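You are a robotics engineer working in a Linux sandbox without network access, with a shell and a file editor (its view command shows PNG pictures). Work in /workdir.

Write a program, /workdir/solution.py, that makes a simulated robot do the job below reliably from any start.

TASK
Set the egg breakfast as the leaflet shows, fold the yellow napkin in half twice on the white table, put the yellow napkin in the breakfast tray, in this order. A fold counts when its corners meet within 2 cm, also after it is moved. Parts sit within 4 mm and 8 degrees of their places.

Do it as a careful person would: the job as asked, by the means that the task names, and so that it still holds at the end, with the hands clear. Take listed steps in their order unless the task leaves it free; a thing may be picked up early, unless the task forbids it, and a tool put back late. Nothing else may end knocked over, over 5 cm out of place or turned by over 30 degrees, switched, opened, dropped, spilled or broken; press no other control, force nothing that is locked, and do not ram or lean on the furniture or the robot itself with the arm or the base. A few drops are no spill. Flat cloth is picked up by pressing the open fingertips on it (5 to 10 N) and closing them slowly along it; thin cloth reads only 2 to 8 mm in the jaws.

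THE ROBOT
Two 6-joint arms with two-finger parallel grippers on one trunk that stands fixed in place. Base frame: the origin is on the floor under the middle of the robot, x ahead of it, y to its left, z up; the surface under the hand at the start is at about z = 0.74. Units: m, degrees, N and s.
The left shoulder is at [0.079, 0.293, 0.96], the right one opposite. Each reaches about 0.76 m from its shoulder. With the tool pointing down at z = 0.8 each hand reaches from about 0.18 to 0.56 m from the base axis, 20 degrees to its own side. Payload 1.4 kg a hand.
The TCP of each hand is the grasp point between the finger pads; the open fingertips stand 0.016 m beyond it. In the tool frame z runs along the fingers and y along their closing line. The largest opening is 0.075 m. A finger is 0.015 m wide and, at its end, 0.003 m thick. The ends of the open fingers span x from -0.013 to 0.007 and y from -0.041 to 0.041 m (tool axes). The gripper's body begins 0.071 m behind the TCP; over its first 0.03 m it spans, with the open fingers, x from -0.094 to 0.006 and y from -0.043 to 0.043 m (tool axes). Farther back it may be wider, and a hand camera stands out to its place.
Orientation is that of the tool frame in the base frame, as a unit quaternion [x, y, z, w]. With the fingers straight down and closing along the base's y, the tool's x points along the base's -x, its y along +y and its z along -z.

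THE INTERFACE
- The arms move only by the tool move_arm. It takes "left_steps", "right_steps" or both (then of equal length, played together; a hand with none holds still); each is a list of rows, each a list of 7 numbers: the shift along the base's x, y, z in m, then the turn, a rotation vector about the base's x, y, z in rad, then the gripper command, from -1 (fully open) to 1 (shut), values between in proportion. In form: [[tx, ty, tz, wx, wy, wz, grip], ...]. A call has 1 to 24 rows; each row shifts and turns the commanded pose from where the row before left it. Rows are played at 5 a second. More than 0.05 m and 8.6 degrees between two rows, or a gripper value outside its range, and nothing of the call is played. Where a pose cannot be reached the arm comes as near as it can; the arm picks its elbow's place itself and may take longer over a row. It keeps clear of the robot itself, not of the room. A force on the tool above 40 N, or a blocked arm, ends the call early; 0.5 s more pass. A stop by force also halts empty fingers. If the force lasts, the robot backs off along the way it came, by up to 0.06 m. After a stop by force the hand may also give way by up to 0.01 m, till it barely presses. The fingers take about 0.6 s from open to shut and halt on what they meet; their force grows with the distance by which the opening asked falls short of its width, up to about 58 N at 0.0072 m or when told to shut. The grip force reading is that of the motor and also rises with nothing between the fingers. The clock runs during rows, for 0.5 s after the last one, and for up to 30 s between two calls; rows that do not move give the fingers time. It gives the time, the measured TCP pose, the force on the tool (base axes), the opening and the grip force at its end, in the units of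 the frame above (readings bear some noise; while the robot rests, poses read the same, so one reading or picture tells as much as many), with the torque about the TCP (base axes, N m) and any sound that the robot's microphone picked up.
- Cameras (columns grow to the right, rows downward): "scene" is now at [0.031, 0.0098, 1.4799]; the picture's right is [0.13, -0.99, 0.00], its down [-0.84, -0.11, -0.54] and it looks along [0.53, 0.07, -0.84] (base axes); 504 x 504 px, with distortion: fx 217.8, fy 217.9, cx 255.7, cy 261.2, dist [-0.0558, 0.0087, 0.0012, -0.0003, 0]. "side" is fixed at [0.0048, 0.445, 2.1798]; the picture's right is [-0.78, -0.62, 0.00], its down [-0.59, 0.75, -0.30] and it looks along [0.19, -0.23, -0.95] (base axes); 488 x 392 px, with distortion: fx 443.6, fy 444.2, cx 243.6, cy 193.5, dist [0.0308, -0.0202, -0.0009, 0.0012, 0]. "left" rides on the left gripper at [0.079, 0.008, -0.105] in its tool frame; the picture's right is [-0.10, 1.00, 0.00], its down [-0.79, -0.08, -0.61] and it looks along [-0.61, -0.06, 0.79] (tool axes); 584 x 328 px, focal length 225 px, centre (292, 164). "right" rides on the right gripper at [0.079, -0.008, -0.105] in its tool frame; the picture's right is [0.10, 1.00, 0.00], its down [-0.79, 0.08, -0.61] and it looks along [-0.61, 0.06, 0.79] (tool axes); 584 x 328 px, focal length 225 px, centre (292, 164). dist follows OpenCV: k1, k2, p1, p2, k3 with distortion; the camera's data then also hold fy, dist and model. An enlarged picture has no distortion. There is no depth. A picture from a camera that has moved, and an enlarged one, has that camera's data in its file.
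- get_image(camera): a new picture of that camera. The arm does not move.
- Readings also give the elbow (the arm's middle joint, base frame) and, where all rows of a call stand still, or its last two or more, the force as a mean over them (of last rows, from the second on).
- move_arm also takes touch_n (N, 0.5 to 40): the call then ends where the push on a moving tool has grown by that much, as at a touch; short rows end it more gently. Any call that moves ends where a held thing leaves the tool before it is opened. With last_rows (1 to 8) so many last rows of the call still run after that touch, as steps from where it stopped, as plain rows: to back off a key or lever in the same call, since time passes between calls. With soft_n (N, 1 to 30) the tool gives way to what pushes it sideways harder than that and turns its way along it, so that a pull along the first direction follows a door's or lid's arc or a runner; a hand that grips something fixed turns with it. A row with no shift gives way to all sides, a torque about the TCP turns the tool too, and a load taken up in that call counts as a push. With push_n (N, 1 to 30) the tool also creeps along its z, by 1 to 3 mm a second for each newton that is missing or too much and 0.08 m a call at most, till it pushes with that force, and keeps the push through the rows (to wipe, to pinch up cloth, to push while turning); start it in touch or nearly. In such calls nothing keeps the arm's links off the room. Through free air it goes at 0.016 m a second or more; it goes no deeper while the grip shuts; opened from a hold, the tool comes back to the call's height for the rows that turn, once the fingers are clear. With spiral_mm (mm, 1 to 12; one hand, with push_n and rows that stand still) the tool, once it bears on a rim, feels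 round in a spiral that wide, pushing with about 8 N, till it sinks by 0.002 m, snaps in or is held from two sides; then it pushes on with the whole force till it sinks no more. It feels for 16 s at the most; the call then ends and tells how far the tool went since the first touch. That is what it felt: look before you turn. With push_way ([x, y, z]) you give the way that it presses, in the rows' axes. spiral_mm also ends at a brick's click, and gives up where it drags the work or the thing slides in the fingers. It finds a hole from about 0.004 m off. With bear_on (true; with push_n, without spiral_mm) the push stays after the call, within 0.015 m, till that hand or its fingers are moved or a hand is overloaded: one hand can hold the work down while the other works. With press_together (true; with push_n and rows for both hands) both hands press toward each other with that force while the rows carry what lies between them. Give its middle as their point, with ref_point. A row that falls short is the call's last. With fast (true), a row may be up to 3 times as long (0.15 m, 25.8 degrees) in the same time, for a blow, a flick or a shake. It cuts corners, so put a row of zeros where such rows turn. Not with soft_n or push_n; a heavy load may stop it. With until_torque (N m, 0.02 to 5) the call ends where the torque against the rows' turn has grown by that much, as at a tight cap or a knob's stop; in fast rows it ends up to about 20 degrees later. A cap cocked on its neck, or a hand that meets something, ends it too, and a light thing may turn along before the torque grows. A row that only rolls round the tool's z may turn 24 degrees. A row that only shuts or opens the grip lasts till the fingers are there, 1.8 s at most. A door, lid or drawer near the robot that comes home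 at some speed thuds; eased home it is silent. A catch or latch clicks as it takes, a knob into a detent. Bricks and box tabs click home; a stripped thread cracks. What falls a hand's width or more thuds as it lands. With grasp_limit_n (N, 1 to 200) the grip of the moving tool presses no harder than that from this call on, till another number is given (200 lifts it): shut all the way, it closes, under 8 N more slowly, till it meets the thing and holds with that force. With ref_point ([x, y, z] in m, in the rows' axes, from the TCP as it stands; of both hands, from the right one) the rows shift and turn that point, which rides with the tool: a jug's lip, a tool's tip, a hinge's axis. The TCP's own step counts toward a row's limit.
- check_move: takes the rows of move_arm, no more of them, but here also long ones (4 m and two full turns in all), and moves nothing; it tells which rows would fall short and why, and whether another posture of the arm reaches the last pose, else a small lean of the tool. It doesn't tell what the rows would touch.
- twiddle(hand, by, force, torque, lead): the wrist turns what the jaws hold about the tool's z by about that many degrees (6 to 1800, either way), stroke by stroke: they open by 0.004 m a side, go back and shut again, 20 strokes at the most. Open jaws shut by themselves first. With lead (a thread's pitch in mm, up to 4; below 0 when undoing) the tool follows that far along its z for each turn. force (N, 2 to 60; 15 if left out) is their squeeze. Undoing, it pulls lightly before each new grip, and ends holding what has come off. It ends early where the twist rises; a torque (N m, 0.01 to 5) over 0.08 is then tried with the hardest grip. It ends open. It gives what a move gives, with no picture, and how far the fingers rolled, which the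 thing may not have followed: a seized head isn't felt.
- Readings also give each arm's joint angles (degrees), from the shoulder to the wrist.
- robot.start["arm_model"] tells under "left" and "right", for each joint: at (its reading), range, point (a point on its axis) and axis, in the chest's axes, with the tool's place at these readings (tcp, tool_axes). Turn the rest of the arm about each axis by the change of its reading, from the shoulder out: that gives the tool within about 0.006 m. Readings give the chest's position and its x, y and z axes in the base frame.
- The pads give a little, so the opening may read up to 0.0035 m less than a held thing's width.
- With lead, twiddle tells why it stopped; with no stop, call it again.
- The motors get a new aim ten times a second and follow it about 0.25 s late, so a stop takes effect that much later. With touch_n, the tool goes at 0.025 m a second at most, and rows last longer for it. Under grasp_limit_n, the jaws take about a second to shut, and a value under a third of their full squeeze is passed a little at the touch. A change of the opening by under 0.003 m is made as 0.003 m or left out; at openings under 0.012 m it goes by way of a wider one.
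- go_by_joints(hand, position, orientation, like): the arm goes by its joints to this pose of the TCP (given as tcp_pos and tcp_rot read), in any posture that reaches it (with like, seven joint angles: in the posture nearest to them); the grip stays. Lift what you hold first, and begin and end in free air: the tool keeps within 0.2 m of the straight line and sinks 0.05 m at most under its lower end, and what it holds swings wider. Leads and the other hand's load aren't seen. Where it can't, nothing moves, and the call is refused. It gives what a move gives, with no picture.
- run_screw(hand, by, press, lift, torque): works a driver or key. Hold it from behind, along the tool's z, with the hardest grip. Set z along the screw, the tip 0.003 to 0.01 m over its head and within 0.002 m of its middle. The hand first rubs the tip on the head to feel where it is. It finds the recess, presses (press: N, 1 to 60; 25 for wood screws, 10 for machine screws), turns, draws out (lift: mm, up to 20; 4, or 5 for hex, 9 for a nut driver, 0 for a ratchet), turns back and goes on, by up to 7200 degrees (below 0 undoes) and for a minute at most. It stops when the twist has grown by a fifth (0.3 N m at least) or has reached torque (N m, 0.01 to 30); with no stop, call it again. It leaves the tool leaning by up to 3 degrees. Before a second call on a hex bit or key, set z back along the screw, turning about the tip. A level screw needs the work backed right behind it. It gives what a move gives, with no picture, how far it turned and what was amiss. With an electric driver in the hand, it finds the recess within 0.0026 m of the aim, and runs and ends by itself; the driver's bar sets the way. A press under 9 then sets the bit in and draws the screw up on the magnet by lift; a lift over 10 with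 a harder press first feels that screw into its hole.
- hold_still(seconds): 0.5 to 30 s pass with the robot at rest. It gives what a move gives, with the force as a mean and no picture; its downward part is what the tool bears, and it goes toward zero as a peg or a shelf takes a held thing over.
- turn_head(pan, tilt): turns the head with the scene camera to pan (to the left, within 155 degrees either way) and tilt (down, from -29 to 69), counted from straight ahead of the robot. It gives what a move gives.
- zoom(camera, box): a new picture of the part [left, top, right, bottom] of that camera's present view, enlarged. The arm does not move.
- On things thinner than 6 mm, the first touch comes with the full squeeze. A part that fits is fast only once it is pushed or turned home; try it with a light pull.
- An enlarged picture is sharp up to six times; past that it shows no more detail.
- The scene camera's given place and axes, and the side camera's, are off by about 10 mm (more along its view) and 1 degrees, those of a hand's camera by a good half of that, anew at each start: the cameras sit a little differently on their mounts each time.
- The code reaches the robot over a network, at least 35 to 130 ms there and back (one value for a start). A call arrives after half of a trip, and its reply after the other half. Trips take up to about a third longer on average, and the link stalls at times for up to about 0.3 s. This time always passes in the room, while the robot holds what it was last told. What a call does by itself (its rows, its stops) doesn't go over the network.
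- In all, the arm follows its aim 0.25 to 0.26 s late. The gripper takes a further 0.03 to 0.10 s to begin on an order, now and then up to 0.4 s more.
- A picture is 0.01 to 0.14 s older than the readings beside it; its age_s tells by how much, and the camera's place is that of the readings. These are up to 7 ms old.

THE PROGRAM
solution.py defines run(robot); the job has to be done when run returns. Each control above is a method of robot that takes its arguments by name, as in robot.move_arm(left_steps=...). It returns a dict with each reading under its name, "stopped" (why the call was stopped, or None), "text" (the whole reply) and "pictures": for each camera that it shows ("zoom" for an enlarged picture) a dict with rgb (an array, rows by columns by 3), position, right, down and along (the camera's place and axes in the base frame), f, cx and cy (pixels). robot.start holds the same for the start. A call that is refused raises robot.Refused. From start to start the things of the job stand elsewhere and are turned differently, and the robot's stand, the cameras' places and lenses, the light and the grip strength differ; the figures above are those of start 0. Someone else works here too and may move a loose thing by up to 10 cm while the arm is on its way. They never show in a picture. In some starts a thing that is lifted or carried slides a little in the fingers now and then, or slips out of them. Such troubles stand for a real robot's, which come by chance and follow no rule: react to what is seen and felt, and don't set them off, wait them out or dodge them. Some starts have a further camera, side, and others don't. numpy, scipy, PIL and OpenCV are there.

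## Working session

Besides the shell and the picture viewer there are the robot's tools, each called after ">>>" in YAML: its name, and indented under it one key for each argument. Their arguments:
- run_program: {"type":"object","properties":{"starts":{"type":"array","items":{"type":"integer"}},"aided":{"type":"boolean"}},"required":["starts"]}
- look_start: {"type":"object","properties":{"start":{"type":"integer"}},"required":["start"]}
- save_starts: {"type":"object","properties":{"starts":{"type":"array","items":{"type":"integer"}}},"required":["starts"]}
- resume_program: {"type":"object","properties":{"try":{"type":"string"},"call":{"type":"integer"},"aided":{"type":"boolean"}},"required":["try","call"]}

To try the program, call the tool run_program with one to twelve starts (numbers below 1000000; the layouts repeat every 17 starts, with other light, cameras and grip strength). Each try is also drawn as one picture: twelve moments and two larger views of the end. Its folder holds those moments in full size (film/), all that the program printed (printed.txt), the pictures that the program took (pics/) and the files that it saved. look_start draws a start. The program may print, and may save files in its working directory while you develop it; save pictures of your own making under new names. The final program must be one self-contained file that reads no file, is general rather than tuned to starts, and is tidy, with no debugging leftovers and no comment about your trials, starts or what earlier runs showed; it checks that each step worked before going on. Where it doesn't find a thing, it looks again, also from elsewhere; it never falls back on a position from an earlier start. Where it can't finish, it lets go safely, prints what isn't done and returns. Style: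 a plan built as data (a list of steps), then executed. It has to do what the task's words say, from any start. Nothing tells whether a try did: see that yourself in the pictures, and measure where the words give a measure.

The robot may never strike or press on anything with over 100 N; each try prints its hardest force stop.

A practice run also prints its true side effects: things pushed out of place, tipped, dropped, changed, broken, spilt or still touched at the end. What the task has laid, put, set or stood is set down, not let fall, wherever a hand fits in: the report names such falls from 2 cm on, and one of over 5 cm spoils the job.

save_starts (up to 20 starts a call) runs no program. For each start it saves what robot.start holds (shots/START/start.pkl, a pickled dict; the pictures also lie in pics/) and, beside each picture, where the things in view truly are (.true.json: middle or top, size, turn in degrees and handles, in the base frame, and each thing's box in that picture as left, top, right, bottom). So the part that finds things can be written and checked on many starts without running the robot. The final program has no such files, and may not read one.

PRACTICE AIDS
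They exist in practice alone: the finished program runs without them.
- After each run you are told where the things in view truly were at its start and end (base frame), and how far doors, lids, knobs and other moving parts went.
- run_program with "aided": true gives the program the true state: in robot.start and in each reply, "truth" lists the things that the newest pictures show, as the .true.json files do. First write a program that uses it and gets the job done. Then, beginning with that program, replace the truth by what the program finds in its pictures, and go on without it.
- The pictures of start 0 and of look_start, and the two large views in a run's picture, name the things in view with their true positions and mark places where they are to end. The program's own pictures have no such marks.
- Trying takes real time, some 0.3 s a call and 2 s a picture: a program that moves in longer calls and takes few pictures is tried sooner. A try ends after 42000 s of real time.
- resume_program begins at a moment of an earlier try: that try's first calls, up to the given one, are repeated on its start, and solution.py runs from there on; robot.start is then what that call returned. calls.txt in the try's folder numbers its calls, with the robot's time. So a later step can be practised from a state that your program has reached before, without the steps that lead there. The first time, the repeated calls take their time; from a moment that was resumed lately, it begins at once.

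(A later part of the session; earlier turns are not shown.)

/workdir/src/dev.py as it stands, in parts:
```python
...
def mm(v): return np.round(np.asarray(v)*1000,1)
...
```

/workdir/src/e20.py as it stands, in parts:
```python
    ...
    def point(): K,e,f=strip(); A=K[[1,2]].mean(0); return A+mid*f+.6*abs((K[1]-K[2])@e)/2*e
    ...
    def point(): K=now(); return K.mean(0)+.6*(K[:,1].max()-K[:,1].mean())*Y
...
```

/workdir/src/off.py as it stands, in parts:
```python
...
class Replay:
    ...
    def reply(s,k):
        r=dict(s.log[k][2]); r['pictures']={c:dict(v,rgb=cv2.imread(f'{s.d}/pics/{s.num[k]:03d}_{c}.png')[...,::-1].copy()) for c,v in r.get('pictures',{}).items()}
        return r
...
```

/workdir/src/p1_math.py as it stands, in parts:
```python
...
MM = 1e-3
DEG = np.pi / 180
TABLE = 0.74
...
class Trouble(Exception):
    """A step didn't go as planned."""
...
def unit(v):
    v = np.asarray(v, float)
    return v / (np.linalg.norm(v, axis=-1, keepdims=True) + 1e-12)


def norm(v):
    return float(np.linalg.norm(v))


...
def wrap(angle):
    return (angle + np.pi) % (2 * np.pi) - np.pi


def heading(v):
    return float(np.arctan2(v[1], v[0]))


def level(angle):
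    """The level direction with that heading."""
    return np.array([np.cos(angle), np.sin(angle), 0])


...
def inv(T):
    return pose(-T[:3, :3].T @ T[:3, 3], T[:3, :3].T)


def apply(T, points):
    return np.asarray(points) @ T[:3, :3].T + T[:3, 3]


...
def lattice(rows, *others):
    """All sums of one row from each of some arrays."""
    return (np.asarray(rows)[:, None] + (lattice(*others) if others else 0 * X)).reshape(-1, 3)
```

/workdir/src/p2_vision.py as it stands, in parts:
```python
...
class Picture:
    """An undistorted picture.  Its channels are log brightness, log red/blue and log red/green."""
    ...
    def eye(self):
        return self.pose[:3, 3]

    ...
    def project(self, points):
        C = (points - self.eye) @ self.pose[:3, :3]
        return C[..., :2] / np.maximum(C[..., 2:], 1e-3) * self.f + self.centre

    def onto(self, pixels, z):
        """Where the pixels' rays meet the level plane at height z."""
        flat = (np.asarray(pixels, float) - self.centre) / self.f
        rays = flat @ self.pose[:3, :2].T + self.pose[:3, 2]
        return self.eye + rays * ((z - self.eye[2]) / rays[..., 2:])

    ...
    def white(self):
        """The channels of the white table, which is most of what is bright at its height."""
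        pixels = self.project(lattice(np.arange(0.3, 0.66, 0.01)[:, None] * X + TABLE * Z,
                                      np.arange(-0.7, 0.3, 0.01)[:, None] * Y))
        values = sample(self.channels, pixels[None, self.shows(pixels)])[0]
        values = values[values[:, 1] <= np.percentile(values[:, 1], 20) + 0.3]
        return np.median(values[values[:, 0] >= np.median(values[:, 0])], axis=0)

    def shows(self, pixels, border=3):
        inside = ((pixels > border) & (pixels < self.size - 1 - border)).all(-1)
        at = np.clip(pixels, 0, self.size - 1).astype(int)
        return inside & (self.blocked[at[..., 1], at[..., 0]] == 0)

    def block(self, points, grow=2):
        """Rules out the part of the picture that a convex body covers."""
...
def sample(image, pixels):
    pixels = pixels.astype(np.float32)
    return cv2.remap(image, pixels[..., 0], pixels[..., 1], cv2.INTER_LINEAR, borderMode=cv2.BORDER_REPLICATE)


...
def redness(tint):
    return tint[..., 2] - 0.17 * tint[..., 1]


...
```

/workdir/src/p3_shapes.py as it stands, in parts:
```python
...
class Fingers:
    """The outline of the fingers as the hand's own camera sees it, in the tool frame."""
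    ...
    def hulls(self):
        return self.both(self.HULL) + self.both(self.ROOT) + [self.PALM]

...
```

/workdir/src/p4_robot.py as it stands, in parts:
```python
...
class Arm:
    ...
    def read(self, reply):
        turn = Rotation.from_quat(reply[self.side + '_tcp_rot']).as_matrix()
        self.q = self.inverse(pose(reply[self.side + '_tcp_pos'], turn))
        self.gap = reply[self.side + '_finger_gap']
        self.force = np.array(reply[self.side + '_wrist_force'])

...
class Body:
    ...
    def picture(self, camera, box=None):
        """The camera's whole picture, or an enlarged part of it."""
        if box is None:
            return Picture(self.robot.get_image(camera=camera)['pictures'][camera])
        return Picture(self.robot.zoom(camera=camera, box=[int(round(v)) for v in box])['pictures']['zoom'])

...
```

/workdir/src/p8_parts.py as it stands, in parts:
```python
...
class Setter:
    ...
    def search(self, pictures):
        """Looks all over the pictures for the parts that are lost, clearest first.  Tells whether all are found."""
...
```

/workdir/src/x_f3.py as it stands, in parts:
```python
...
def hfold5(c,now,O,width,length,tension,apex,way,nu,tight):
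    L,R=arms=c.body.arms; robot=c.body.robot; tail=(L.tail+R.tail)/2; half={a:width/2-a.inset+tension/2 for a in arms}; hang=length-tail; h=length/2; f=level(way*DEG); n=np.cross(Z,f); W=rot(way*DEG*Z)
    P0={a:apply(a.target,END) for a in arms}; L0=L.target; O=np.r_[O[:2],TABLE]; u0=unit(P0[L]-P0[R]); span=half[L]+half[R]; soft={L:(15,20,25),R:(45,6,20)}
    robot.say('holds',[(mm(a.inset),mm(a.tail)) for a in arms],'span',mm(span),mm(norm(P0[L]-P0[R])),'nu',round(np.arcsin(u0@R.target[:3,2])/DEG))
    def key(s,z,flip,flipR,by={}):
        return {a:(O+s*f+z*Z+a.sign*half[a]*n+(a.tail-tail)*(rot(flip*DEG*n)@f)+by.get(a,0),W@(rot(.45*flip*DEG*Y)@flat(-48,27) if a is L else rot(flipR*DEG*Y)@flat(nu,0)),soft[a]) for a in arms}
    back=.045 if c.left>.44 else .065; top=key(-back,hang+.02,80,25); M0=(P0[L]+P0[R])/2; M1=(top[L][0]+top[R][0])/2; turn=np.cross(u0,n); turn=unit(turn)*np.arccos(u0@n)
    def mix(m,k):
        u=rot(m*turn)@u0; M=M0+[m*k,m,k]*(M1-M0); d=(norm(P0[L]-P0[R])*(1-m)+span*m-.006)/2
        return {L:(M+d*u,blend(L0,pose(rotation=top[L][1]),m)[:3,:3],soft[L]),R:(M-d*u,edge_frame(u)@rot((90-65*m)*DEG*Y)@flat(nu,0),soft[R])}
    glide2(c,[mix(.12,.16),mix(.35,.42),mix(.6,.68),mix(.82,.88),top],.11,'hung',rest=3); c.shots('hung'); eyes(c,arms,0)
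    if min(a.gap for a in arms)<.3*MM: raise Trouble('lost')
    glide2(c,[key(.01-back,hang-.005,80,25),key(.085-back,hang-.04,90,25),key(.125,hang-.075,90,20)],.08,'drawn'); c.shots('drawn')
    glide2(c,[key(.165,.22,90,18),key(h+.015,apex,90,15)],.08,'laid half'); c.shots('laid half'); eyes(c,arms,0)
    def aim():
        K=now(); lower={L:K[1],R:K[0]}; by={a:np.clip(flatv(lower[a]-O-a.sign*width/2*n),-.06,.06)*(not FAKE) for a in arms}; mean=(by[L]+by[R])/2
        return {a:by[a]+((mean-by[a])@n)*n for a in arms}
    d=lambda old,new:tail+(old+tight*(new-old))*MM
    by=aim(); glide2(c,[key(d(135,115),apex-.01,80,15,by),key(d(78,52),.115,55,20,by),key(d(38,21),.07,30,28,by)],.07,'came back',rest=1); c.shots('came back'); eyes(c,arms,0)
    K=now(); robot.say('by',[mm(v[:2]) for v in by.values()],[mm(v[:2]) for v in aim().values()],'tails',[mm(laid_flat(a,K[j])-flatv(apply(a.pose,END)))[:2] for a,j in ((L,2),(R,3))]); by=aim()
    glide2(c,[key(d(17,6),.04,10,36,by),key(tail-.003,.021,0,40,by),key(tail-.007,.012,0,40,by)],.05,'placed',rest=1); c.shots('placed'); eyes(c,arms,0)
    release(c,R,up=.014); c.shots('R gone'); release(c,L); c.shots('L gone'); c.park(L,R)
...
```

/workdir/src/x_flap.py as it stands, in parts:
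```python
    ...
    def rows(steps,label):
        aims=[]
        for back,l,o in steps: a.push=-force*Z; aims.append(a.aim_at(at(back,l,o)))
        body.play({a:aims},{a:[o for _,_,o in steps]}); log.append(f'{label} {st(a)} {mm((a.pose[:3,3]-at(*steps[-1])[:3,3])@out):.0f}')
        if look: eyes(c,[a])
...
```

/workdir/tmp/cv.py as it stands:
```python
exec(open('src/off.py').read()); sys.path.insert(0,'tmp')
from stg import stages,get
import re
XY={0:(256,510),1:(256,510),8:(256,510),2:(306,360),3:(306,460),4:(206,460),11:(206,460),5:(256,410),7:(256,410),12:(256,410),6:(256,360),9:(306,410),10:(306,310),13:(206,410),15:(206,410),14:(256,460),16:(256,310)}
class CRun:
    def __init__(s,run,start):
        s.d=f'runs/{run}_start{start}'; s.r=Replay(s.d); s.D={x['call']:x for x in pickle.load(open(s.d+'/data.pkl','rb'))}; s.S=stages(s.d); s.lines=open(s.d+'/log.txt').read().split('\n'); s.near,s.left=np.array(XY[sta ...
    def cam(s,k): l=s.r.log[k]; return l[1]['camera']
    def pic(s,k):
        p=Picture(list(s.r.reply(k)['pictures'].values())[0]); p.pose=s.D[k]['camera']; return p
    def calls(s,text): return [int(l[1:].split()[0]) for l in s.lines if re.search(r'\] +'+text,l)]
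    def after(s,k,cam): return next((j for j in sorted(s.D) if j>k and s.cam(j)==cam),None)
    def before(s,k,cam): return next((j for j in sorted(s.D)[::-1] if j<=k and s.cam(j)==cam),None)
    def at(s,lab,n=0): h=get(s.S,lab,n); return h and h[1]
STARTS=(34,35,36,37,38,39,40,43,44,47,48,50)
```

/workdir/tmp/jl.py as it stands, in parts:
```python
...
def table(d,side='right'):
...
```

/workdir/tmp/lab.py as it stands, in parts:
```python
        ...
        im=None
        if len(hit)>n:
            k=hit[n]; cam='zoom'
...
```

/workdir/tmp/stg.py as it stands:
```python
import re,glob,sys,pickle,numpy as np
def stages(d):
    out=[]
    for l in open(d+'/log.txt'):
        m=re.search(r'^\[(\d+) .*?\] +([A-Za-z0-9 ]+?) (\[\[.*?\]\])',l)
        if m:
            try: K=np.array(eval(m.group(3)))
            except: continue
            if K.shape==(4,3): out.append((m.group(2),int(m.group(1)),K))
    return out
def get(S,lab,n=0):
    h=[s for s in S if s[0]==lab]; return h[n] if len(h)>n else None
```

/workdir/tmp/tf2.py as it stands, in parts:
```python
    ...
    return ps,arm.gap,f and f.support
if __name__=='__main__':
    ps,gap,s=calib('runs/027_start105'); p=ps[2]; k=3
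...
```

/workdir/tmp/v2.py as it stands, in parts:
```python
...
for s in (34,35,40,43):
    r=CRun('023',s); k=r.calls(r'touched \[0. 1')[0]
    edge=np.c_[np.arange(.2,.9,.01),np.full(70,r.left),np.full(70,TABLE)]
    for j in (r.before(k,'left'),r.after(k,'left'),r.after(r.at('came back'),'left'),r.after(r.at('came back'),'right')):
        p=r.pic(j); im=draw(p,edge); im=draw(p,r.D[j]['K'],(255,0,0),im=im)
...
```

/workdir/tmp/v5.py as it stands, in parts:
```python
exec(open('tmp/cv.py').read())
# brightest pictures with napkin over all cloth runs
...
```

View /workdir/tmp/m.png

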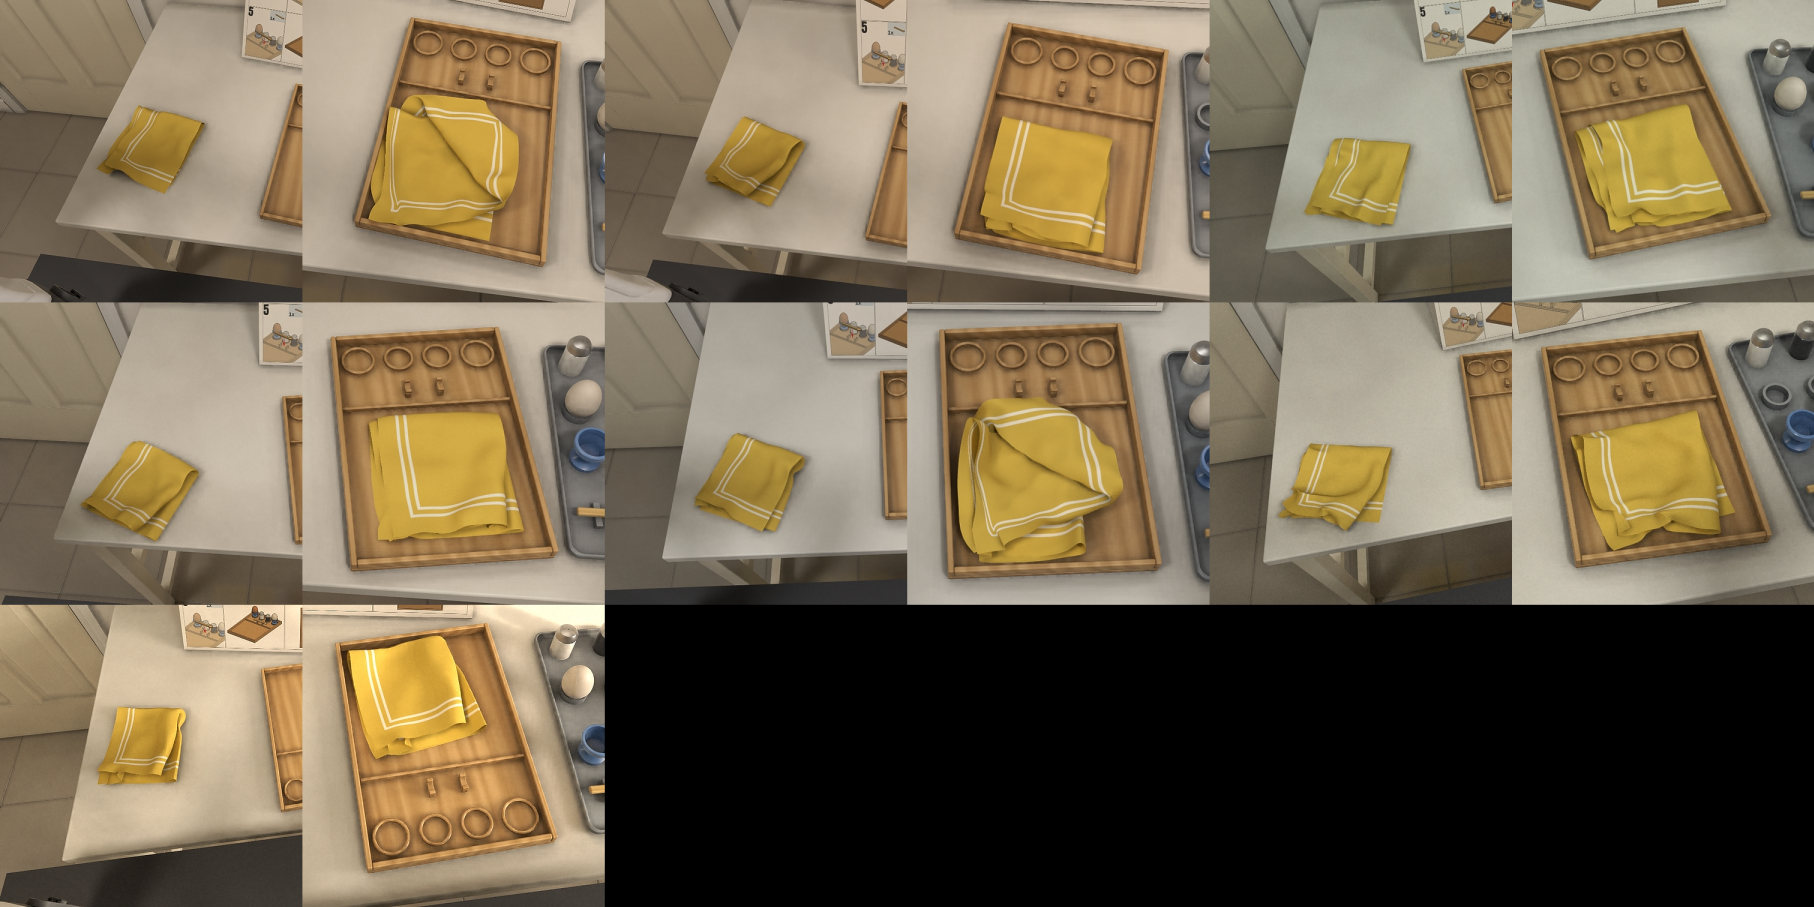

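```bash
cd /workdir; cat > src/p9a_napkin_sight.py <<'P'

# ---------------------------------------------------------------- seeing the napkin and the table's edges

def is_yellow(tint):
    return tint[..., 1] - tint[..., 2] - 2 * np.maximum(redness(tint), 0) > 0.38


class Outline:
    """The napkin's silhouette in a picture, laid on the level plane at some height over the table."""

    def __init__(self, picture, white, height=MM):
        mask = (is_yellow(picture.channels - white) & (picture.blocked == 0)).astype(np.uint8)
        mask = cv2.morphologyEx(mask, cv2.MORPH_OPEN, np.ones((2, 2)))
        mask = cv2.morphologyEx(mask, cv2.MORPH_CLOSE, np.ones((9, 9)))
        contours = sorted(cv2.findContours(mask, cv2.RETR_EXTERNAL, cv2.CHAIN_APPROX_NONE)[0], key=cv2.contourArea)
        contours = [contour[:, 0] for contour in contours if cv2.contourArea(contour) > 0.1 * cv2.contourArea(contours[-1]) + 50]
        if not contours:
            raise Trouble('the napkin is not to be seen')
        self.picture, self.pixels = picture, np.vstack(contours) - 0.5
        self.points = picture.onto(self.pixels, TABLE + height)
        self.open = picture.shows(self.pixels[:, None] + 4 * np.array([[1, 0], [0, 1], [-1, 0], [0, -1]]), 0).all(1)

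    def around(self, point, reach):
        return np.linalg.norm(self.points[:, :2] - point[:2], axis=1) < reach

    def tip(self, near, way, reach):
        """The index of the point that juts out farthest in a direction, within reach of where it is expected."""
        score = np.where(self.around(near, reach), self.points @ way, -np.inf)
        index = score.argmax()
        rivals = self.around(self.points[index], 10 * MM)
        if score[index] == -np.inf or not self.open[index] or (self.points[rivals] @ way).max() > score[index]:
            raise Trouble("the napkin's corner is not to be seen")
        return index

    def corner(self, near, ways, reach=0.04):
        """The corner that bounds all layers in two directions."""
        tip = self.points[self.tip(near, sum(ways), reach)]
        offsets = self.points[self.around(tip, 14 * MM)] - tip
        return tip + sum((offsets @ way).max() * way for way in ways)

    def square(self, yaw=0.0):
        """The corners of a rectangular outline, anticlockwise from the one on the far right when facing about yaw."""
        (x, y), _, angle = cv2.minAreaRect(self.points[:, :2].astype(np.float32))
        yaw += wrap(4 * (angle * DEG - yaw)) / 4
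        ways = [level(yaw + k * np.pi / 2) for k in range(-1, 4)]
        return np.array([self.corner(np.array([x, y]), pair, 1.0) for pair in zip(ways, ways[1:])])


def table_edge(picture, white, start, way, along, length):
    """How far along `way` the white table ends, looking from the line that runs `along` from a point on it."""
    steps = np.arange(-0.02, length, 0.5 * MM)
    points = lattice(start + np.linspace(0, 1, 80)[:, None] * along, steps[:, None] * way)
    pixels = picture.project(points).reshape(80, -1, 2)
    tint = cv2.GaussianBlur(sample(picture.channels, pixels) - white, (0, 0), 2)
    drop = (tint[:, :-8, 0] - tint[:, 8:, 0]) * picture.shows(pixels[:, 8:]) * (tint[:, :-8, 1] < 0.3) * (tint[:, 8:, 1] < 0.4)
    return float(start @ way + steps[4 + np.clip(drop, -0.4, 0.4).mean(0).argmax()])
P
cat > tmp/v6.py <<'P'
exec(open('tmp/cv.py').read())
def whites(r):
    w={}
    for k,l in enumerate(r.r.log):
        if k and l[2].get('pictures') and l[1]['camera'] not in w: w[l[1]['camera']]=Picture(list(r.r.reply(k)['pictures'].values())[0]).white()
    return w
def outline(r,k,h=MM):
    p=r.pic(k); cam=r.cam(k)
    if cam!='scene':
        j=int(cam=='right')
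        for hull in Fingers(r.D[k]['gaps'][j]).hulls(): p.block(apply(r.D[k]['arms'][j],hull),3)
    return Outline(p,r.w[cam],h)
def I(v): return mm(v).round().astype(int).tolist()
def err(f,true):
    try: return I((f()-true)[...,:2])
    except Trouble as e: return 'X'
if __name__=='__main__' and len(sys.argv)<2:
  for s in STARTS:
    r=CRun('023',s); r.w=whites(r); K=lambda k:r.D[k]['K']; k=r.at('start'); o=outline(r,k); Q=o.square(); out=[I((Q-K(k))[:,:2])]
    out+=['edges',mm(table_edge(o.picture,r.w['scene'],Q[2],Y,.4*X,.15)-r.left),mm(-table_edge(o.picture,r.w['scene'],Q[2],-X,-.4*Y,.15)-r.near)]
    k=r.at('sail'); out+=['sail',err(lambda:outline(r,k,3*MM).corner(K(k)[3]+.01*X,(-X,-Y)),K(k)[3])]
    k=r.at('laid half'); out+=['half']
    for j,i,ways in ((k,1,(-X,Y)),(k,0,(-X,-Y)),(r.after(k,'left'),1,(-X,Y)),(r.after(k,'right'),0,(-X,-Y))): out+=[err(lambda:outline(r,j).corner(K(j)[i]+.01*X,ways),K(j)[i])]
    k=r.at('came back'); out+=['back']
    for j,i,ways in ((r.after(k,'left'),1,(-X,Y)),(r.after(k,'right'),0,(-X,-Y))): out+=[err(lambda:outline(r,j).corner(K(j)[i]+.01*X,ways),K(j)[i])]
    print(s,*out); out=[]
    k=r.at('FOLD 1'); Q=outline(r,k,2*MM).square(); T=K(k); out+=['strip',I((Q[2]-[T[1:3,0].min(),T[1:3,1].max(),0])[:2]),I((Q[3]-[T[[0,3],0].min(),T[[0,3],1].min(),0])[:2]),I([norm(Q[i]-Q[i-1]) for i in range(4)])]
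    for lab in ('top','over','nearly'):
        k=r.at(lab); k=k if lab=='top' else r.after(k,'left'); T=K(k); B=np.array([T[[0,3],0].min(),T[[0,3],1].min(),TABLE]); out+=[lab,err(lambda:outline(r,k,2*MM).corner(B+.005*X,(-X,-Y),.03),B)]
    k=r.at('FOLD 2')
    if k: Q=outline(r,k,3*MM).square(); T=K(k); out+=['packet',I((Q[3]-T.min(0))[:2]),I([norm(Q[i]-Q[i-1]) for i in range(4)])]
    print('   ',*out)
P
python3 tmp/v6.py
```

```text
Traceback (most recent call last):
  File "/workdir/tmp/v6.py", line 19, in <module>
    r=CRun('023',s); r.w=whites(r); K=lambda k:r.D[k]['K']; k=r.at('start'); o=outline(r,k); Q=o.square(); out=[I((Q-K(k))[:,:2])]
                                                                                                                ~^^^^^^^^^^^^^^^^
  File "/workdir/tmp/v6.py", line 13, in I
    def I(v): return mm(v).round().astype(int).tolist()
                     ^^
NameError: name 'mm' is not defined. Did you mean: 'MM'?
```

```bash
cd /workdir; echo "def mm(v): return np.round(np.asarray(v)*1000,1)" >> tmp/cv.py; python3 tmp/v6.py | tr -d ' ' | sed 's/\]\[/] [/g'
```

```text
34[[-3,0],[-3,-3],[0,-4],[0,0]]edges6.7-71.9sailXhalf[0,-1] [0,2]XXback[-2,0] [-1,1]
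strip[0,-6] [-6,-1] [167,358,177,341]top[-9,2]over[-5,-1]nearly[-6,2]packet[0,-1] [165,182,180,174]
35[[-3,0],[-3,-2],[-1,-3],[-1,0]]edges7.8-66.0sailXhalf[0,-1]XXXback[-2,1] [-11,1]
strip[1,-3] [-3,-2] [163,359,162,352]top[-6,0]over[-3,1]nearly[-1,3]packet[0,0] [165,171,175,175]
36[[-3,32],[-3,-1],[-1,-1],[0,0]]edges9.0-11.2sailXhalf[0,-1] [0,0]XXback[-5,0] [0,4]
strip[2,-2] [-2,1] [170,361,179,354]top[-2,2]over[0,-8]nearly[6,-7]packet[0,1] [173,174,186,175]
37[[-3,1],[-2,-2],[0,-2],[1,0]]edges8.4-11.3sailXhalf[1,-1] [0,0]XXback[-2,-2] [-4,10]
strip[0,-8] [0,-1] [167,359,177,349]top[-3,0]over[1,-2]nearly[-3,0]packet[2,1] [173,166,187,175]
38[[-2,-2],[2,-4],[3,-2],[1,0]]edges6.7-16.6sailXhalf[4,-2] [0,-2]XXback[-5,1] [-1,5]
strip[4,-5] [-2,-2] [159,359,169,350]top[-3,1]over[0,-1]nearly[5,0]packet[3,0] [166,179,182,170]
39[[-2,0],[1,-3],[4,-2],[2,0]]edges7.2-15.2sailXhalf[4,-2] [2,1]XXback[2,-3] [3,8]
strip[3,-8] [0,5] [176,349,172,343]top[8,0]over[15,-5]nearly[30,-5]packet[-6,3] [177,165,182,174]
40[[-3,-1],[-4,-3],[-2,-4],[-1,-1]]edges7.8-18.7sailXhalf[-3,-3] [-2,0] [-8,6]Xback[-14,1] [-1,2]
strip[-1,-3] [0,-1] [169,350,161,352]top[-5,0]over[-7,-1]nearly[-4,-1]packet[-4,7] [174,152,170,174]
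43[[-4,2],[-5,-1],[-4,-3],[-1,-2]]edges7.5-13.3sailXhalf[-3,-3] [1,-2] [-5,-1]Xback[-7,-1] [-5,1]
strip[-2,2] [-2,0] [172,350,160,350]top[-3,1]over[-4,-5]nearly[-3,-3]packet[-6,11] [164,181,197,165]
44[[-3,0],[-2,-2],[0,-1],[-1,1]]edges8.4-11.2sailXhalf[0,-1] [-1,1] [-6,1]Xback[-7,-1] [-8,2]
strip[-1,-3] [-1,2] [181,360,176,354]top[-1,2]over[1,-2]nearly[6,-2]packet[-2,-2] [176,159,183,164]
47[[-4,1],[-6,-2],[-2,-3],[-1,-1]]edges6.7-20.5sailXhalf[-4,-4] [-2,0] [-6,-10]Xback[-10,-7] [-5,3]
strip[-3,-4] [-2,0] [176,336,176,351]top[-2,1]over[-1,-9]nearly[5,-8]packet[-3,0] [175,172,169,175]
48[[-4,1],[-7,-3],[-1,-3],[0,-1]]edges6.8-67.8sailXhalf[-2,-3] [1,-1] [1,-6]Xback[-16,-5] [0,3]
strip[-2,-4] [-1,0] [161,356,153,350]top[0,0]overXnearlyXpacket[-2,0] [157,189,168,184]
50[[-2,2],[-4,0],[-1,-1],[-1,0]]edges9.5-69.9sailXhalf[-1,0] [-1,0] [-7,-1]Xback[-8,-3] [-9,5]
strip[-1,1] [-1,1] [181,363,178,350]top[-2,0]over[6,-6]nearly[14,-6]packet[-1,6] [195,168,188,157]
```

```bash
cd /workdir; cat > tmp/v7.py <<'P'
sys_argv=__import__('sys').argv; sys_argv.append('x'); exec(open('tmp/v6.py').read())
def overhang(o,near,ways,left):
    out,side=ways; p=o.picture
    band=o.around(near,.07)&(np.abs(o.points[:,1]-left+.016)<.012)&(np.abs((o.points-near)@out)<.025)&o.open
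    offset=np.percentile(o.points[band]@out,75)
    i=o.tip(near,out+side,.05); ray=o.points[i]-p.eye; P=p.eye+ray*(offset-p.eye@out)/(ray@out)
    y=left+np.hypot(P[1]-left,P[2]-TABLE)*np.sign(P[1]-left)
    return P,P+side*(y-P[1])/side[1]
END=np.array([1,0,16])*MM; rows=[]; rowsR=[]
for s in STARTS:
    r=CRun('023',s); r.w=whites(r); K=lambda k:r.D[k]['K']; left=r.left+.008; out=[]
    g=r.calls(r'touched \[0. 1')[0]; ks=[x[1] for x in r.S if x[0]=='at edge']
    k=r.after(max(j for j in ks if j<g),'left'); T=K(k); e=unit((T[2]-T[3])*[1,1,0]); f=np.cross(e,Z)
    P,C=overhang(outline(r,k),T[2]+.005*X,(-f,e),left); out+=['K2',I(P-T[2]),'true z',I(T[2,2]-TABLE),'over',I(T[2,1]-left),I(C[1]-left)]
    kg=r.at('gripped'); G=apply(r.D[kg]['arms'][0],END); miss=float(re.search(r'miss ([-0-9.]+)',[l for l in r.lines if 'touched [0. 1' in l][0])[1])*MM; G[1]-=miss
    hold=np.array([(C-G)@f,(C-G)@e]); kb=r.after(r.at('came back'),'left'); low=outline(r,kb).corner(K(kb)[1],(-X,Y)); kp=r.at('placed'); Gp=apply(r.D[kp]['arms'][0],END); F=K(r.at('FOLD 1'))
    Tg=K(kg); holdT=(Tg[2]-apply(r.D[kg]['arms'][0],END))@np.c_[f,e]
    out+=['hold',I(hold),I(holdT)]
    if s!=48: rows.append(np.r_[(F[2]-F[1])[:2]-((Gp-low)[:2]+hold),(F[2]-F[1])[:2]-((Gp-K(kp)[1])[:2]+holdT),(F[2]-F[1])[:2]-((Gp-low)[:2]),(F[2]-F[1])[:2]])
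    # R inset
    kh=r.after(r.at('hung'),'right'); o=outline(r,kh); Tt=r.D[kh]['arms'][1]; eye=apply(inv(Tt),o.picture.eye); flat_=np.c_[(o.pixels-o.picture.centre)/o.picture.f,np.ones(len(o.pixels))]@(inv(Tt)@o.picture.pose)[:3,:3].T
    Q=eye+flat_*((.012-eye[2])/flat_[:,2:]); sel=(np.abs(Q[:,1]-.002)<.01)&(Q[:,0]<.08); ins=Q[sel,0].max()
    kb=r.after(r.at('came back'),'right'); low=outline(r,kb).corner(K(kb)[0],(-X,-Y)); Gp=apply(r.D[kp]['arms'][1],END); holdT=K(r.at('both'))[3]-apply(r.D[r.at('both')]['arms'][1],END); insT=np.sqrt(norm(holdT)**2-.02**2)
    out+=['R inset',I(ins),I(insT),I(((F[3]-F[0])-(Gp-low))[:2])]
    if s!=48: rowsR.append(np.r_[(F[3]-F[0])[:2]-((Gp-low)[:2]-[0,ins]),(F[3]-F[0])[:2]-((Gp-K(kp)[0])[:2]-[0,insT]),(F[3]-F[0])[:2]-(Gp-low)[:2],(F[3]-F[0])[:2]])
    for nm,lab,i in (('strip','top',[1,2]),('stack','lifted',[0,1,2,3])):
        if r.at(lab):
            k=r.after(max(j for j in ks if j<r.at(lab)),'left'); T=K(k); yaw=heading(T[1]-T[0])-np.pi/2 if nm=='strip' else -20*DEG; f=level(yaw); e=np.cross(Z,f)
            try: P,C=overhang(outline(r,k,2*MM),T[i].mean(0),(-f,e),left); out+=[nm,I(P-np.r_[T[i,0].min(),T[i,1].max(),T[i,2].min()]),I(C[1]-left)]
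            except Trouble: out+=[nm,'X']
    print(s,*[str(x).replace(' ','') for x in out])
for R_ in (rows,rowsR): R_=np.array(R_)*1e3; print('vision, truth, nohold, raw: mean',R_.mean(0).round(1),'sd',R_.std(0,ddof=1).round(1))
P
python3 tmp/v7.py
```

```text
Traceback (most recent call last):
  File "/workdir/tmp/v7.py", line 29, in <module>
    try: P,C=overhang(outline(r,k,2*MM),T[i].mean(0),(-f,e),left); out+=[nm,I(P-np.r_[T[i,0].min(),T[i,1].max(),T[i,2].min()]),I(C[1]-left)]
             ~~~~~~~~^^^^^^^^^^^^^^^^^^^^^^^^^^^^^^^^^^^^^^^^^^^^
  File "/workdir/tmp/v7.py", line 5, in overhang
    offset=np.percentile(o.points[band]@out,75)
IndexError: index -1 is out of bounds for axis 0 with size 0
```

```bash
cd /workdir; sed -i 's/except Trouble: out+=\[nm/except (Trouble,IndexError): out+=[nm/' tmp/v7.py; python3 tmp/v7.py 2>&1 | tail -16; python3 tmp/lab.py 023 0.6 6 "at edge:-2+L,at edge:-1+L" 34 35 36 37 39 44 47 > /dev/null 2>&1; sed -i 's/(?::(\\d+))/(?::(-?\\d+))/; s/if len(hit)>n:/if len(hit)>max(n,-n-1):/' tmp/lab.py;  python3 tmp/lab.py 023 0.6 6 "at edge+L,at edge:-2+L,at edge:-1+L" 34 35 36 37 44 47 && echo ok
```

```text
                    func=_quantile_ureduce_func,
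    ...<5 lines>...
                    overwrite_input=overwrite_input,
                    method=method)
    r = func(a, **kwargs)
    result = _quantile(arr,
                       quantiles=q,
    ...<2 lines>...
                       out=out,
                       weights=wgt)
    slices_having_nans = np.isnan(arr[-1, ...])
                                  ~~~^^^^^^^^^
IndexError: index -1 is out of bounds for axis 0 with size 0
ok
```

View /workdir/tmp/m.png

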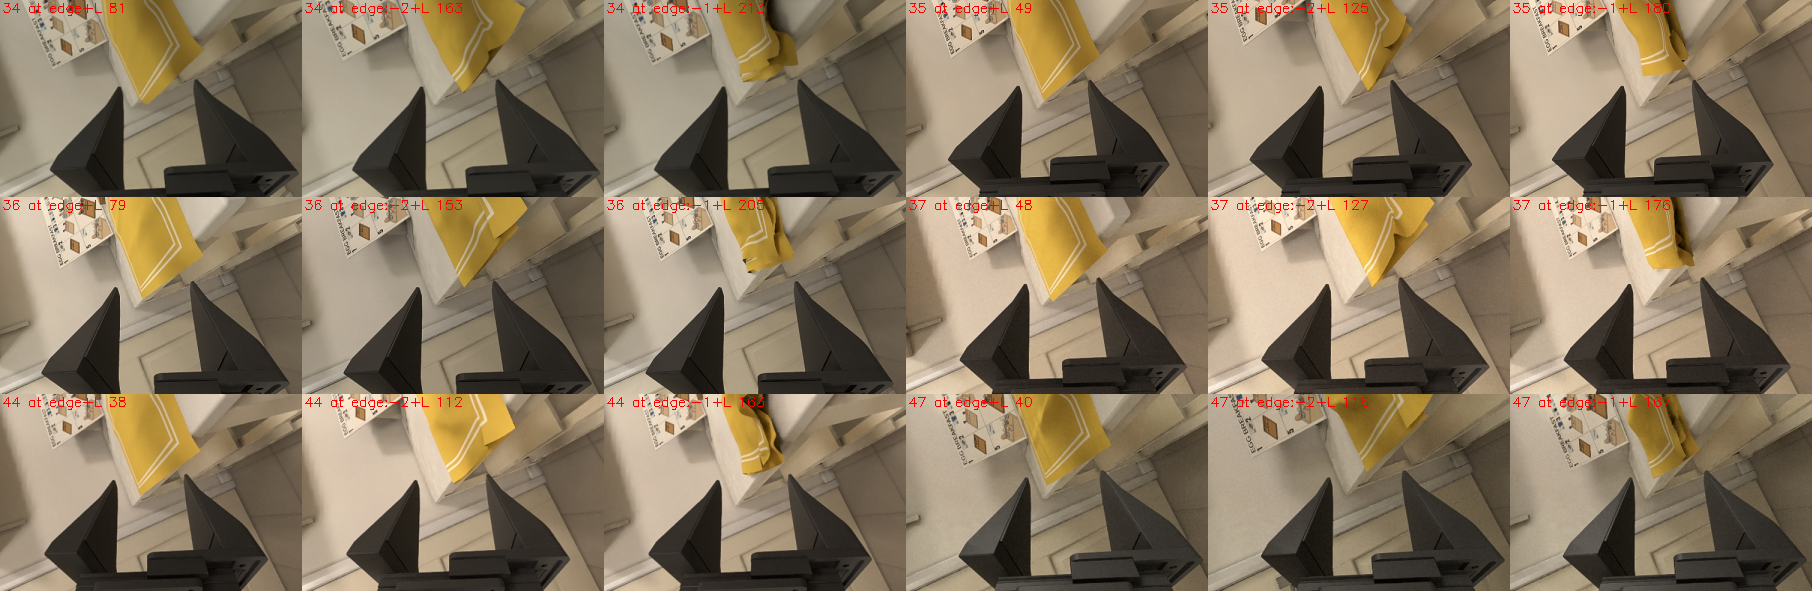

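```bash
cd /workdir; sed -i "s/k=r.after(max(j for j in ks if j<g),'left'); T=K(k); e=/k=r.before(g,'left'); T=K(k); e=/; s/for nm,lab,i in (('strip.*/for nm,lab,i in ():/" tmp/v7.py; python3 tmp/v7.py 2>&1 | tail -16
```

```text
35 K2 [4,2,1] truez -1 over 19 20 hold [-19,12] [-22,13] Rinset 45 40 [-30,-42]
36 K2 [0,5,2] truez -3 over 21 26 hold [-23,19] [-19,16] Rinset 35 32 [-21,-31]
37 K2 [7,-2,0] truez -4 over 21 20 hold [-16,17] [-19,18] Rinset 35 33 [-22,-24]
38 K2 [3,-3,1] truez -5 over 21 18 hold [-18,14] [-17,14] Rinset 40 39 [-18,-37]
39 K2 [8,4,2] truez -4 over 22 26 hold [-14,16] [-18,20] Rinset 33 30 [-29,-17]
40 K2 [-7,7,2] truez -4 over 21 28 hold [-28,17] [-18,16] Rinset 45 34 [-24,-36]
43 K2 [-2,7,3] truez -4 over 24 31 hold [-28,16] [-20,14] Rinset 40 34 [-34,-35]
44 K2 [-3,6,1] truez -3 over 21 27 hold [-25,17] [-21,16] Rinset 49 44 [-17,-44]
Traceback (most recent call last):
  File "/workdir/tmp/v7.py", line 14, in <module>
    P,C=overhang(outline(r,k),T[2]+.005*X,(-f,e),left); out+=['K2',I(P-T[2]),'true z',I(T[2,2]-TABLE),'over',I(T[2,1]-left),I(C[1]-left)]
        ~~~~~~~~^^^^^^^^^^^^^^^^^^^^^^^^^^^^^^^^^^^^^^
  File "/workdir/tmp/v7.py", line 6, in overhang
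    i=o.tip(near,out+side,.05); ray=o.points[i]-p.eye; P=p.eye+ray*(offset-p.eye@out)/(ray@out)
  File "<string>", line 1835, in tip
Trouble: the napkin's corner is not to be seen
```

```bash
cd /workdir; python3 - <<'P'
s=open('tmp/v7.py').read()
s=s.replace("    P,C=overhang(outline(r,k),T[2]+.005*X,(-f,e),left); out+=","    try: P,C=overhang(outline(r,k),T[2]+.005*X,(-f,e),left)\n    except Trouble: P=C=T[2]\n    if 0: out+=")
s=s.replace("out+=['hold',I(hold),I(holdT)]","out+=[r.lines[0].split('apex')[1][:30],'hold',I(hold),I(holdT),'G-low',I((Gp-low)[:2]),'Gz',I(Gp[2]-TABLE),'K2-K1 placed',I(K(kp)[2]-K(kp)[1]),'final',I(F[2]-F[1]),'K1 moved',I((F[1]-K(kb)[1])[:2])]")
open('tmp/v7.py','w').write(s)
P
python3 tmp/v7.py 2>&1 | tail -16
```

```text
                    func=_quantile_ureduce_func,
    ...<5 lines>...
                    overwrite_input=overwrite_input,
                    method=method)
    r = func(a, **kwargs)
    result = _quantile(arr,
                       quantiles=q,
    ...<2 lines>...
                       out=out,
                       weights=wgt)
    slices_having_nans = np.isnan(arr[-1, ...])
                                  ~~~^^^^^^^^^
IndexError: index -1 is out of bounds for axis 0 with size 0
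```

```bash
cd /workdir; sed -i 's/    except Trouble: P=C=T\[2\]/    except (Trouble,IndexError): P=C=T[2]/' tmp/v7.py; python3 tmp/v7.py 2>&1 | tail -14
```

```text
34 0.1820.188tight1.00.7mid hold [-17,19] [-19,18] G-low [16,-18] Gz 12 K2-K1placed [-3,0,21] final [-18,-6,0] K1moved [0,1] Rinset 40 30 [-17,-30]
35 0.1720.175tight0.71.0mid hold [-19,12] [-22,13] G-low [17,-17] Gz 10 K2-K1placed [6,-8,16] final [-3,-13,2] K1moved [-5,0] Rinset 45 40 [-30,-42]
36 0.1820.188tight1.30.7mid hold [-23,19] [-19,16] G-low [15,-21] Gz 14 K2-K1placed [-8,-3,23] final [-18,-4,6] K1moved [1,1] Rinset 35 32 [-21,-31]
37 0.1720.175tight1.01.0mid hold [-16,17] [-19,18] G-low [13,-22] Gz 12 K2-K1placed [-5,-6,21] final [-14,-9,0] K1moved [-2,0] Rinset 35 33 [-22,-24]
38 0.1720.188tight1.31.0mid hold [-18,14] [-17,14] G-low [14,-18] Gz 10 K2-K1placed [-2,-8,16] final [-11,-11,3] K1moved [0,1] Rinset 40 39 [-18,-37]
39 0.1820.188tight0.71.0mid hold [-14,16] [-18,20] G-low [6,-23] Gz 9 K2-K1placed [-5,-6,17] final [-13,-8,0] K1moved [-4,0] Rinset 33 30 [-29,-17]
40 0.1820.175tight1.01.3mid hold [-28,17] [-18,16] G-low [24,-21] Gz 12 K2-K1placed [5,-9,20] final [-7,-10,1] K1moved [-3,0] Rinset 45 34 [-24,-36]
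43 0.1820.175tight1.31.3mid hold [-28,16] [-20,14] G-low [22,-13] Gz 12 K2-K1placed [7,-2,19] final [-2,-2,4] K1moved [0,0] Rinset 40 34 [-34,-35]
44 0.1720.188tight0.71.3mid hold [-25,17] [-21,16] G-low [23,-16] Gz 13 K2-K1placed [1,-2,25] final [-1,2,1] K1moved [-4,2] Rinset 49 44 [-17,-44]
47 0.1720.188tight1.01.3mid hold [-22,7] [-20,15] G-low [22,-9] Gz 12 K2-K1placed [-7,-1,21] final [-18,-5,2] K1moved [2,3] Rinset 40 36 [-24,-33]
48 0.1720.175tight1.30.7mid hold [-24,-6] [-23,22] G-low [35,-28] Gz 14 K2-K1placed [17,-20,23] final [7,-21,1] K1moved [-1,0] Rinset 42 34 [10,4]
50 0.1820.175tight0.70.7mid hold [-26,19] [-18,20] G-low [19,-17] Gz 11 K2-K1placed [-5,1,22] final [-12,0,5] K1moved [-1,0] Rinset 50 43 [-24,-41]
vision, truth, nohold, raw: mean [ -6.4  -3.9  -4.9  -3.1 -27.9  11.8 -10.6  -6. ] sd [7.2 2.8 5.2 4.5 6.3 5.  6.5 4.7]
vision, truth, nohold, raw: mean [-23.6   7.3 -19.2  -2.6 -23.6 -33.7  -6.5   1.2] sd [5.5 4.1 5.  2.7 5.5 8.  5.9 4.2]
```

```bash
cd /workdir; grep -n "white" src/p7*.py src/p8*.py; grep -n "def held_at" -A4 src/p8*.py; sed -n '/def withdraw/,/def carry/p;/def let_go/,/def attempt/p' src/p8*.py; grep -n "grasp_limit" src/p*.py; grep -n "^def \|^class \|^[A-Z_, ]* = " src/p3*.py src/p8*.py | cut -d: -f3 | cut -c1-40 | tr '\n' ';'; cat tmp/ed.py; head -30 tmp/fakep.py
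```

```text
src/p7_cell.py:31:        self.backdrop, self.white = Thing(Backdrop(), None), None
src/p7_cell.py:86:            self.white, guess = whole.white(), tray_guess(whole)
src/p8_parts.py:131:            white = self.cell.white if picture is self.views[0] else picture.white()
src/p8_parts.py:134:                fits = [appraise(picture, white, shape, self.belief.tray @ part.seat.pose, spread(3 * MM, 8 * DEG)) for part in alike]
src/p8_parts.py:135:                for fit in fits + scan(picture, white, shape, nearest):
    def withdraw(self):
        """Lifts the hand clear of the things if it is down among them."""
        arm = self.arm
        if arm.target[2, 3] < SAFE - 0.03:
            self.body.move({arm: arm.line(self.raised(arm.target, SAFE - 0.02 - arm.target[2, 3]), 0.1)})

    def carry(self, part, T):
    def let_go(self):
        """Eases off the arm, opens the fingers and draws back."""
        arm = self.arm
        arm.goal, arm.way = arm.q, np.zeros(6)
        self.body.move({arm: [arm.pose] * 4}, {arm: np.linspace(arm.gap, arm.gap + 11 * MM, 5)[[0, 1, 2, 4]]}, free=False)
        arm.load, arm.goal = None, arm.q
        up = shifted(arm.pose, 0.012 * Z)
        away = hover(arm.pose) if arm.margin(hover(arm.pose)) > 0 else self.raised(up, 0.02)
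        self.body.move({arm: arm.line(up, 0.04) + arm.line(away, 0.07, up)}, rest=1, free=False)

    def give_up(self, part):
        """Frees the hand after a trouble: what it still holds is put back where it was taken."""
        with suppress(Trouble):
            if self.arm.load and self.holds(part):
                T, floor = self.origin
                self.lay(part, shifted(T, (floor - apply(T, self.arm.load.surface)[:, 2].min()) * Z))
        if self.arm.opening == 0:
            self.let_go()
        part.pose, part.placed, part.sits = None, False, False

    def attempt(self, part):
src/p8_parts.py:366:        body.grip(arm, 0, 2, grasp_limit_n=part.squeeze)
def facing(edges, eye, up=Z);def rectangle(x0, x1, y0, y1, z, step);def held_at(point, R, spot);class Tray;    HALF, HEIGHT, FLOOR, WALL = np.array;    RING_Y, RING_TOP, RING_WALL, ROUND, ;    RINGS = [(-84 * MM, 19.7 * MM), (-27;    FITTINGS = np.array([[0, 50, 0, 112,;    BLOCKS = np.array([[-111, 111, 49.5,;    BED = np.array([0, -57, 6]) * MM;class Turned;    AXIS, PAD = 2, np.array([0, 0, 8]) *;        R = rot(turn * Z) @ rot(self.lie;        R = rot(heading(axis) * Z) @ rot;class Egg(Turned);    PAD, BALL = np.array([1, 0, 10]) * M;class Spoon;    END, NECK, HALF, ROUND = -56.5 * MM,;    BOWL, BOWL_HALF = np.array([40.9, 0,;class Backdrop;class Sunk;class Laden;TRAY = Tray();CUP = Turned([(19.1, 0), (19.1, 6.5), (8;SALT, PEPPER = (Turned([(r - 0.1, 0), (r;BROWN_EGG, WHITE_EGG = Egg(is_brown), Eg;SPOON = Spoon(is_golden);class Fingers;    BACK = np.array([[6, 2.66, 15.5], [5;    FRONT = np.array([[-6.8, -0.3, 13], ;    HULL = np.array([[7, 0, 16], [7, 3, ;    ROOT = np.array([[7, 0, -10], [7, 7.;    PALM = box(-94, 7, -44, 44, -100, -6;class Part(Thing);class Route;RING = Route([(0, 8, 6, 13, 0, 0),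 (4, 8;BOWL = Route([(0, 0, 0, 11, 0, 0), (5, 0;SLOT = Route([(0, 0, 3, 14, 0, 0), (5, 0;class Seat;def hover(T);def tilts_by(angles, ways=6);def apparent(shift, ray);class Setter;            R = pointing(turn * DEG, 35 ;            _, T = self.reach(part, inv(;import glob
P={int(f[5]):f for f in glob.glob('src/p[0-9]_*.py')}
def sub(f,a,b):
    f=P.get(f,f); s=open(f).read(); assert s.count(a)==1,(f,a,s.count(a)); open(f,'w').write(s.replace(a,b))
# dry run of the parts code: ideal kinematics, blank pictures, fits return their prior
import sys,os
exec(open('src/off.py').read()); exec(open('src/dev.py').read()); exec(open('src/x_parts.py').read()); exec(open(sys.argv[1]).read())
class Fake:
    class Refused(Exception): pass
    def __init__(s,i):
        s.start=pickle.load(open(f'shots/{i}/start.pkl','rb')); tr=json.load(open(f'shots/{i}/pics/000_scene.true.json')); s.start['truth']=tr if isinstance(tr,list) else tr['things']
        s.T={a:pose(s.start[a+'_tcp_pos'],Rotation.from_quat(s.start[a+'_tcp_rot']).as_matrix()) for a in ('left','right')}; s.t=0; s.gap={'left':.075,'right':.075}
        s.mount={a:inv(s.T[a])@Picture.placed(s.start['pictures'][a]) for a in s.T}
    def move_arm(s,left_steps=(),right_steps=(),**k):
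        r=dict(stopped=None,text='')
        for a,rows in (('left',left_steps),('right',right_steps)):
            assert len(rows)<=24
            for w in rows:
                assert norm(w[:3])<=.05 and norm(w[3:6])<=8.6*DEG
                s.T[a]=nudge(np.array(w[:6]),s.T[a][:3,3])@s.T[a]; g=(1-w[6])/2*.075; s.gap[a]=max(g,WIDTH[0])
            r.update({a+'_tcp_pos':s.T[a][:3,3],a+'_tcp_rot':Rotation.from_matrix(s.T[a][:3,:3]).as_quat(),a+'_finger_gap':s.gap[a],a+'_wrist_force':[0,0,0],a+'_gripper_force':0})
        s.t+=.2*max(len(left_steps),len(right_steps))+.5; r['t']=s.t
        return r
    def get_image(s,camera):
        d=dict(s.start['pictures'][camera])
        if camera in s.T: C=s.T[camera]@s.mount[camera]; d.update(position=C[:3,3],right=C[:3,0],down=C[:3,1],along=C[:3,2])
        return dict(pictures={camera:d})
    def zoom(s,camera,box):
        d=s.get_image(camera)['pictures'][camera]; k=d['rgb'].shape[1]/(box[2]-box[0]); d.update(f=d['f']*k,cx=(d['cx']-box[0])*k,cy=(d['cy']-box[1])*k); return dict(pictures={'zoom':d})
WIDTH=[0]
Fit0=Fit
class Fit(Fit0):
    def __init__(s,shape,pictures,T,cov,within,pivot=None,x=np.zeros(6)):
        Fit0.__init__(s,shape,pictures,T,cov,within,pivot,x); s.x=np.zeros(6); s.pose=T; s.support=.8*(T[2,2]>.9 or shape is TRAY or isinstance(shape,(Fingers,Sunk,Laden)) or 1>0)+.1*T[2,2]; s.count=100; s.strain=0; s.covariance=np.linalg.inv(np.linalg.inv(cov)+np.linalg.inv(spread(.001,.01)))
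```

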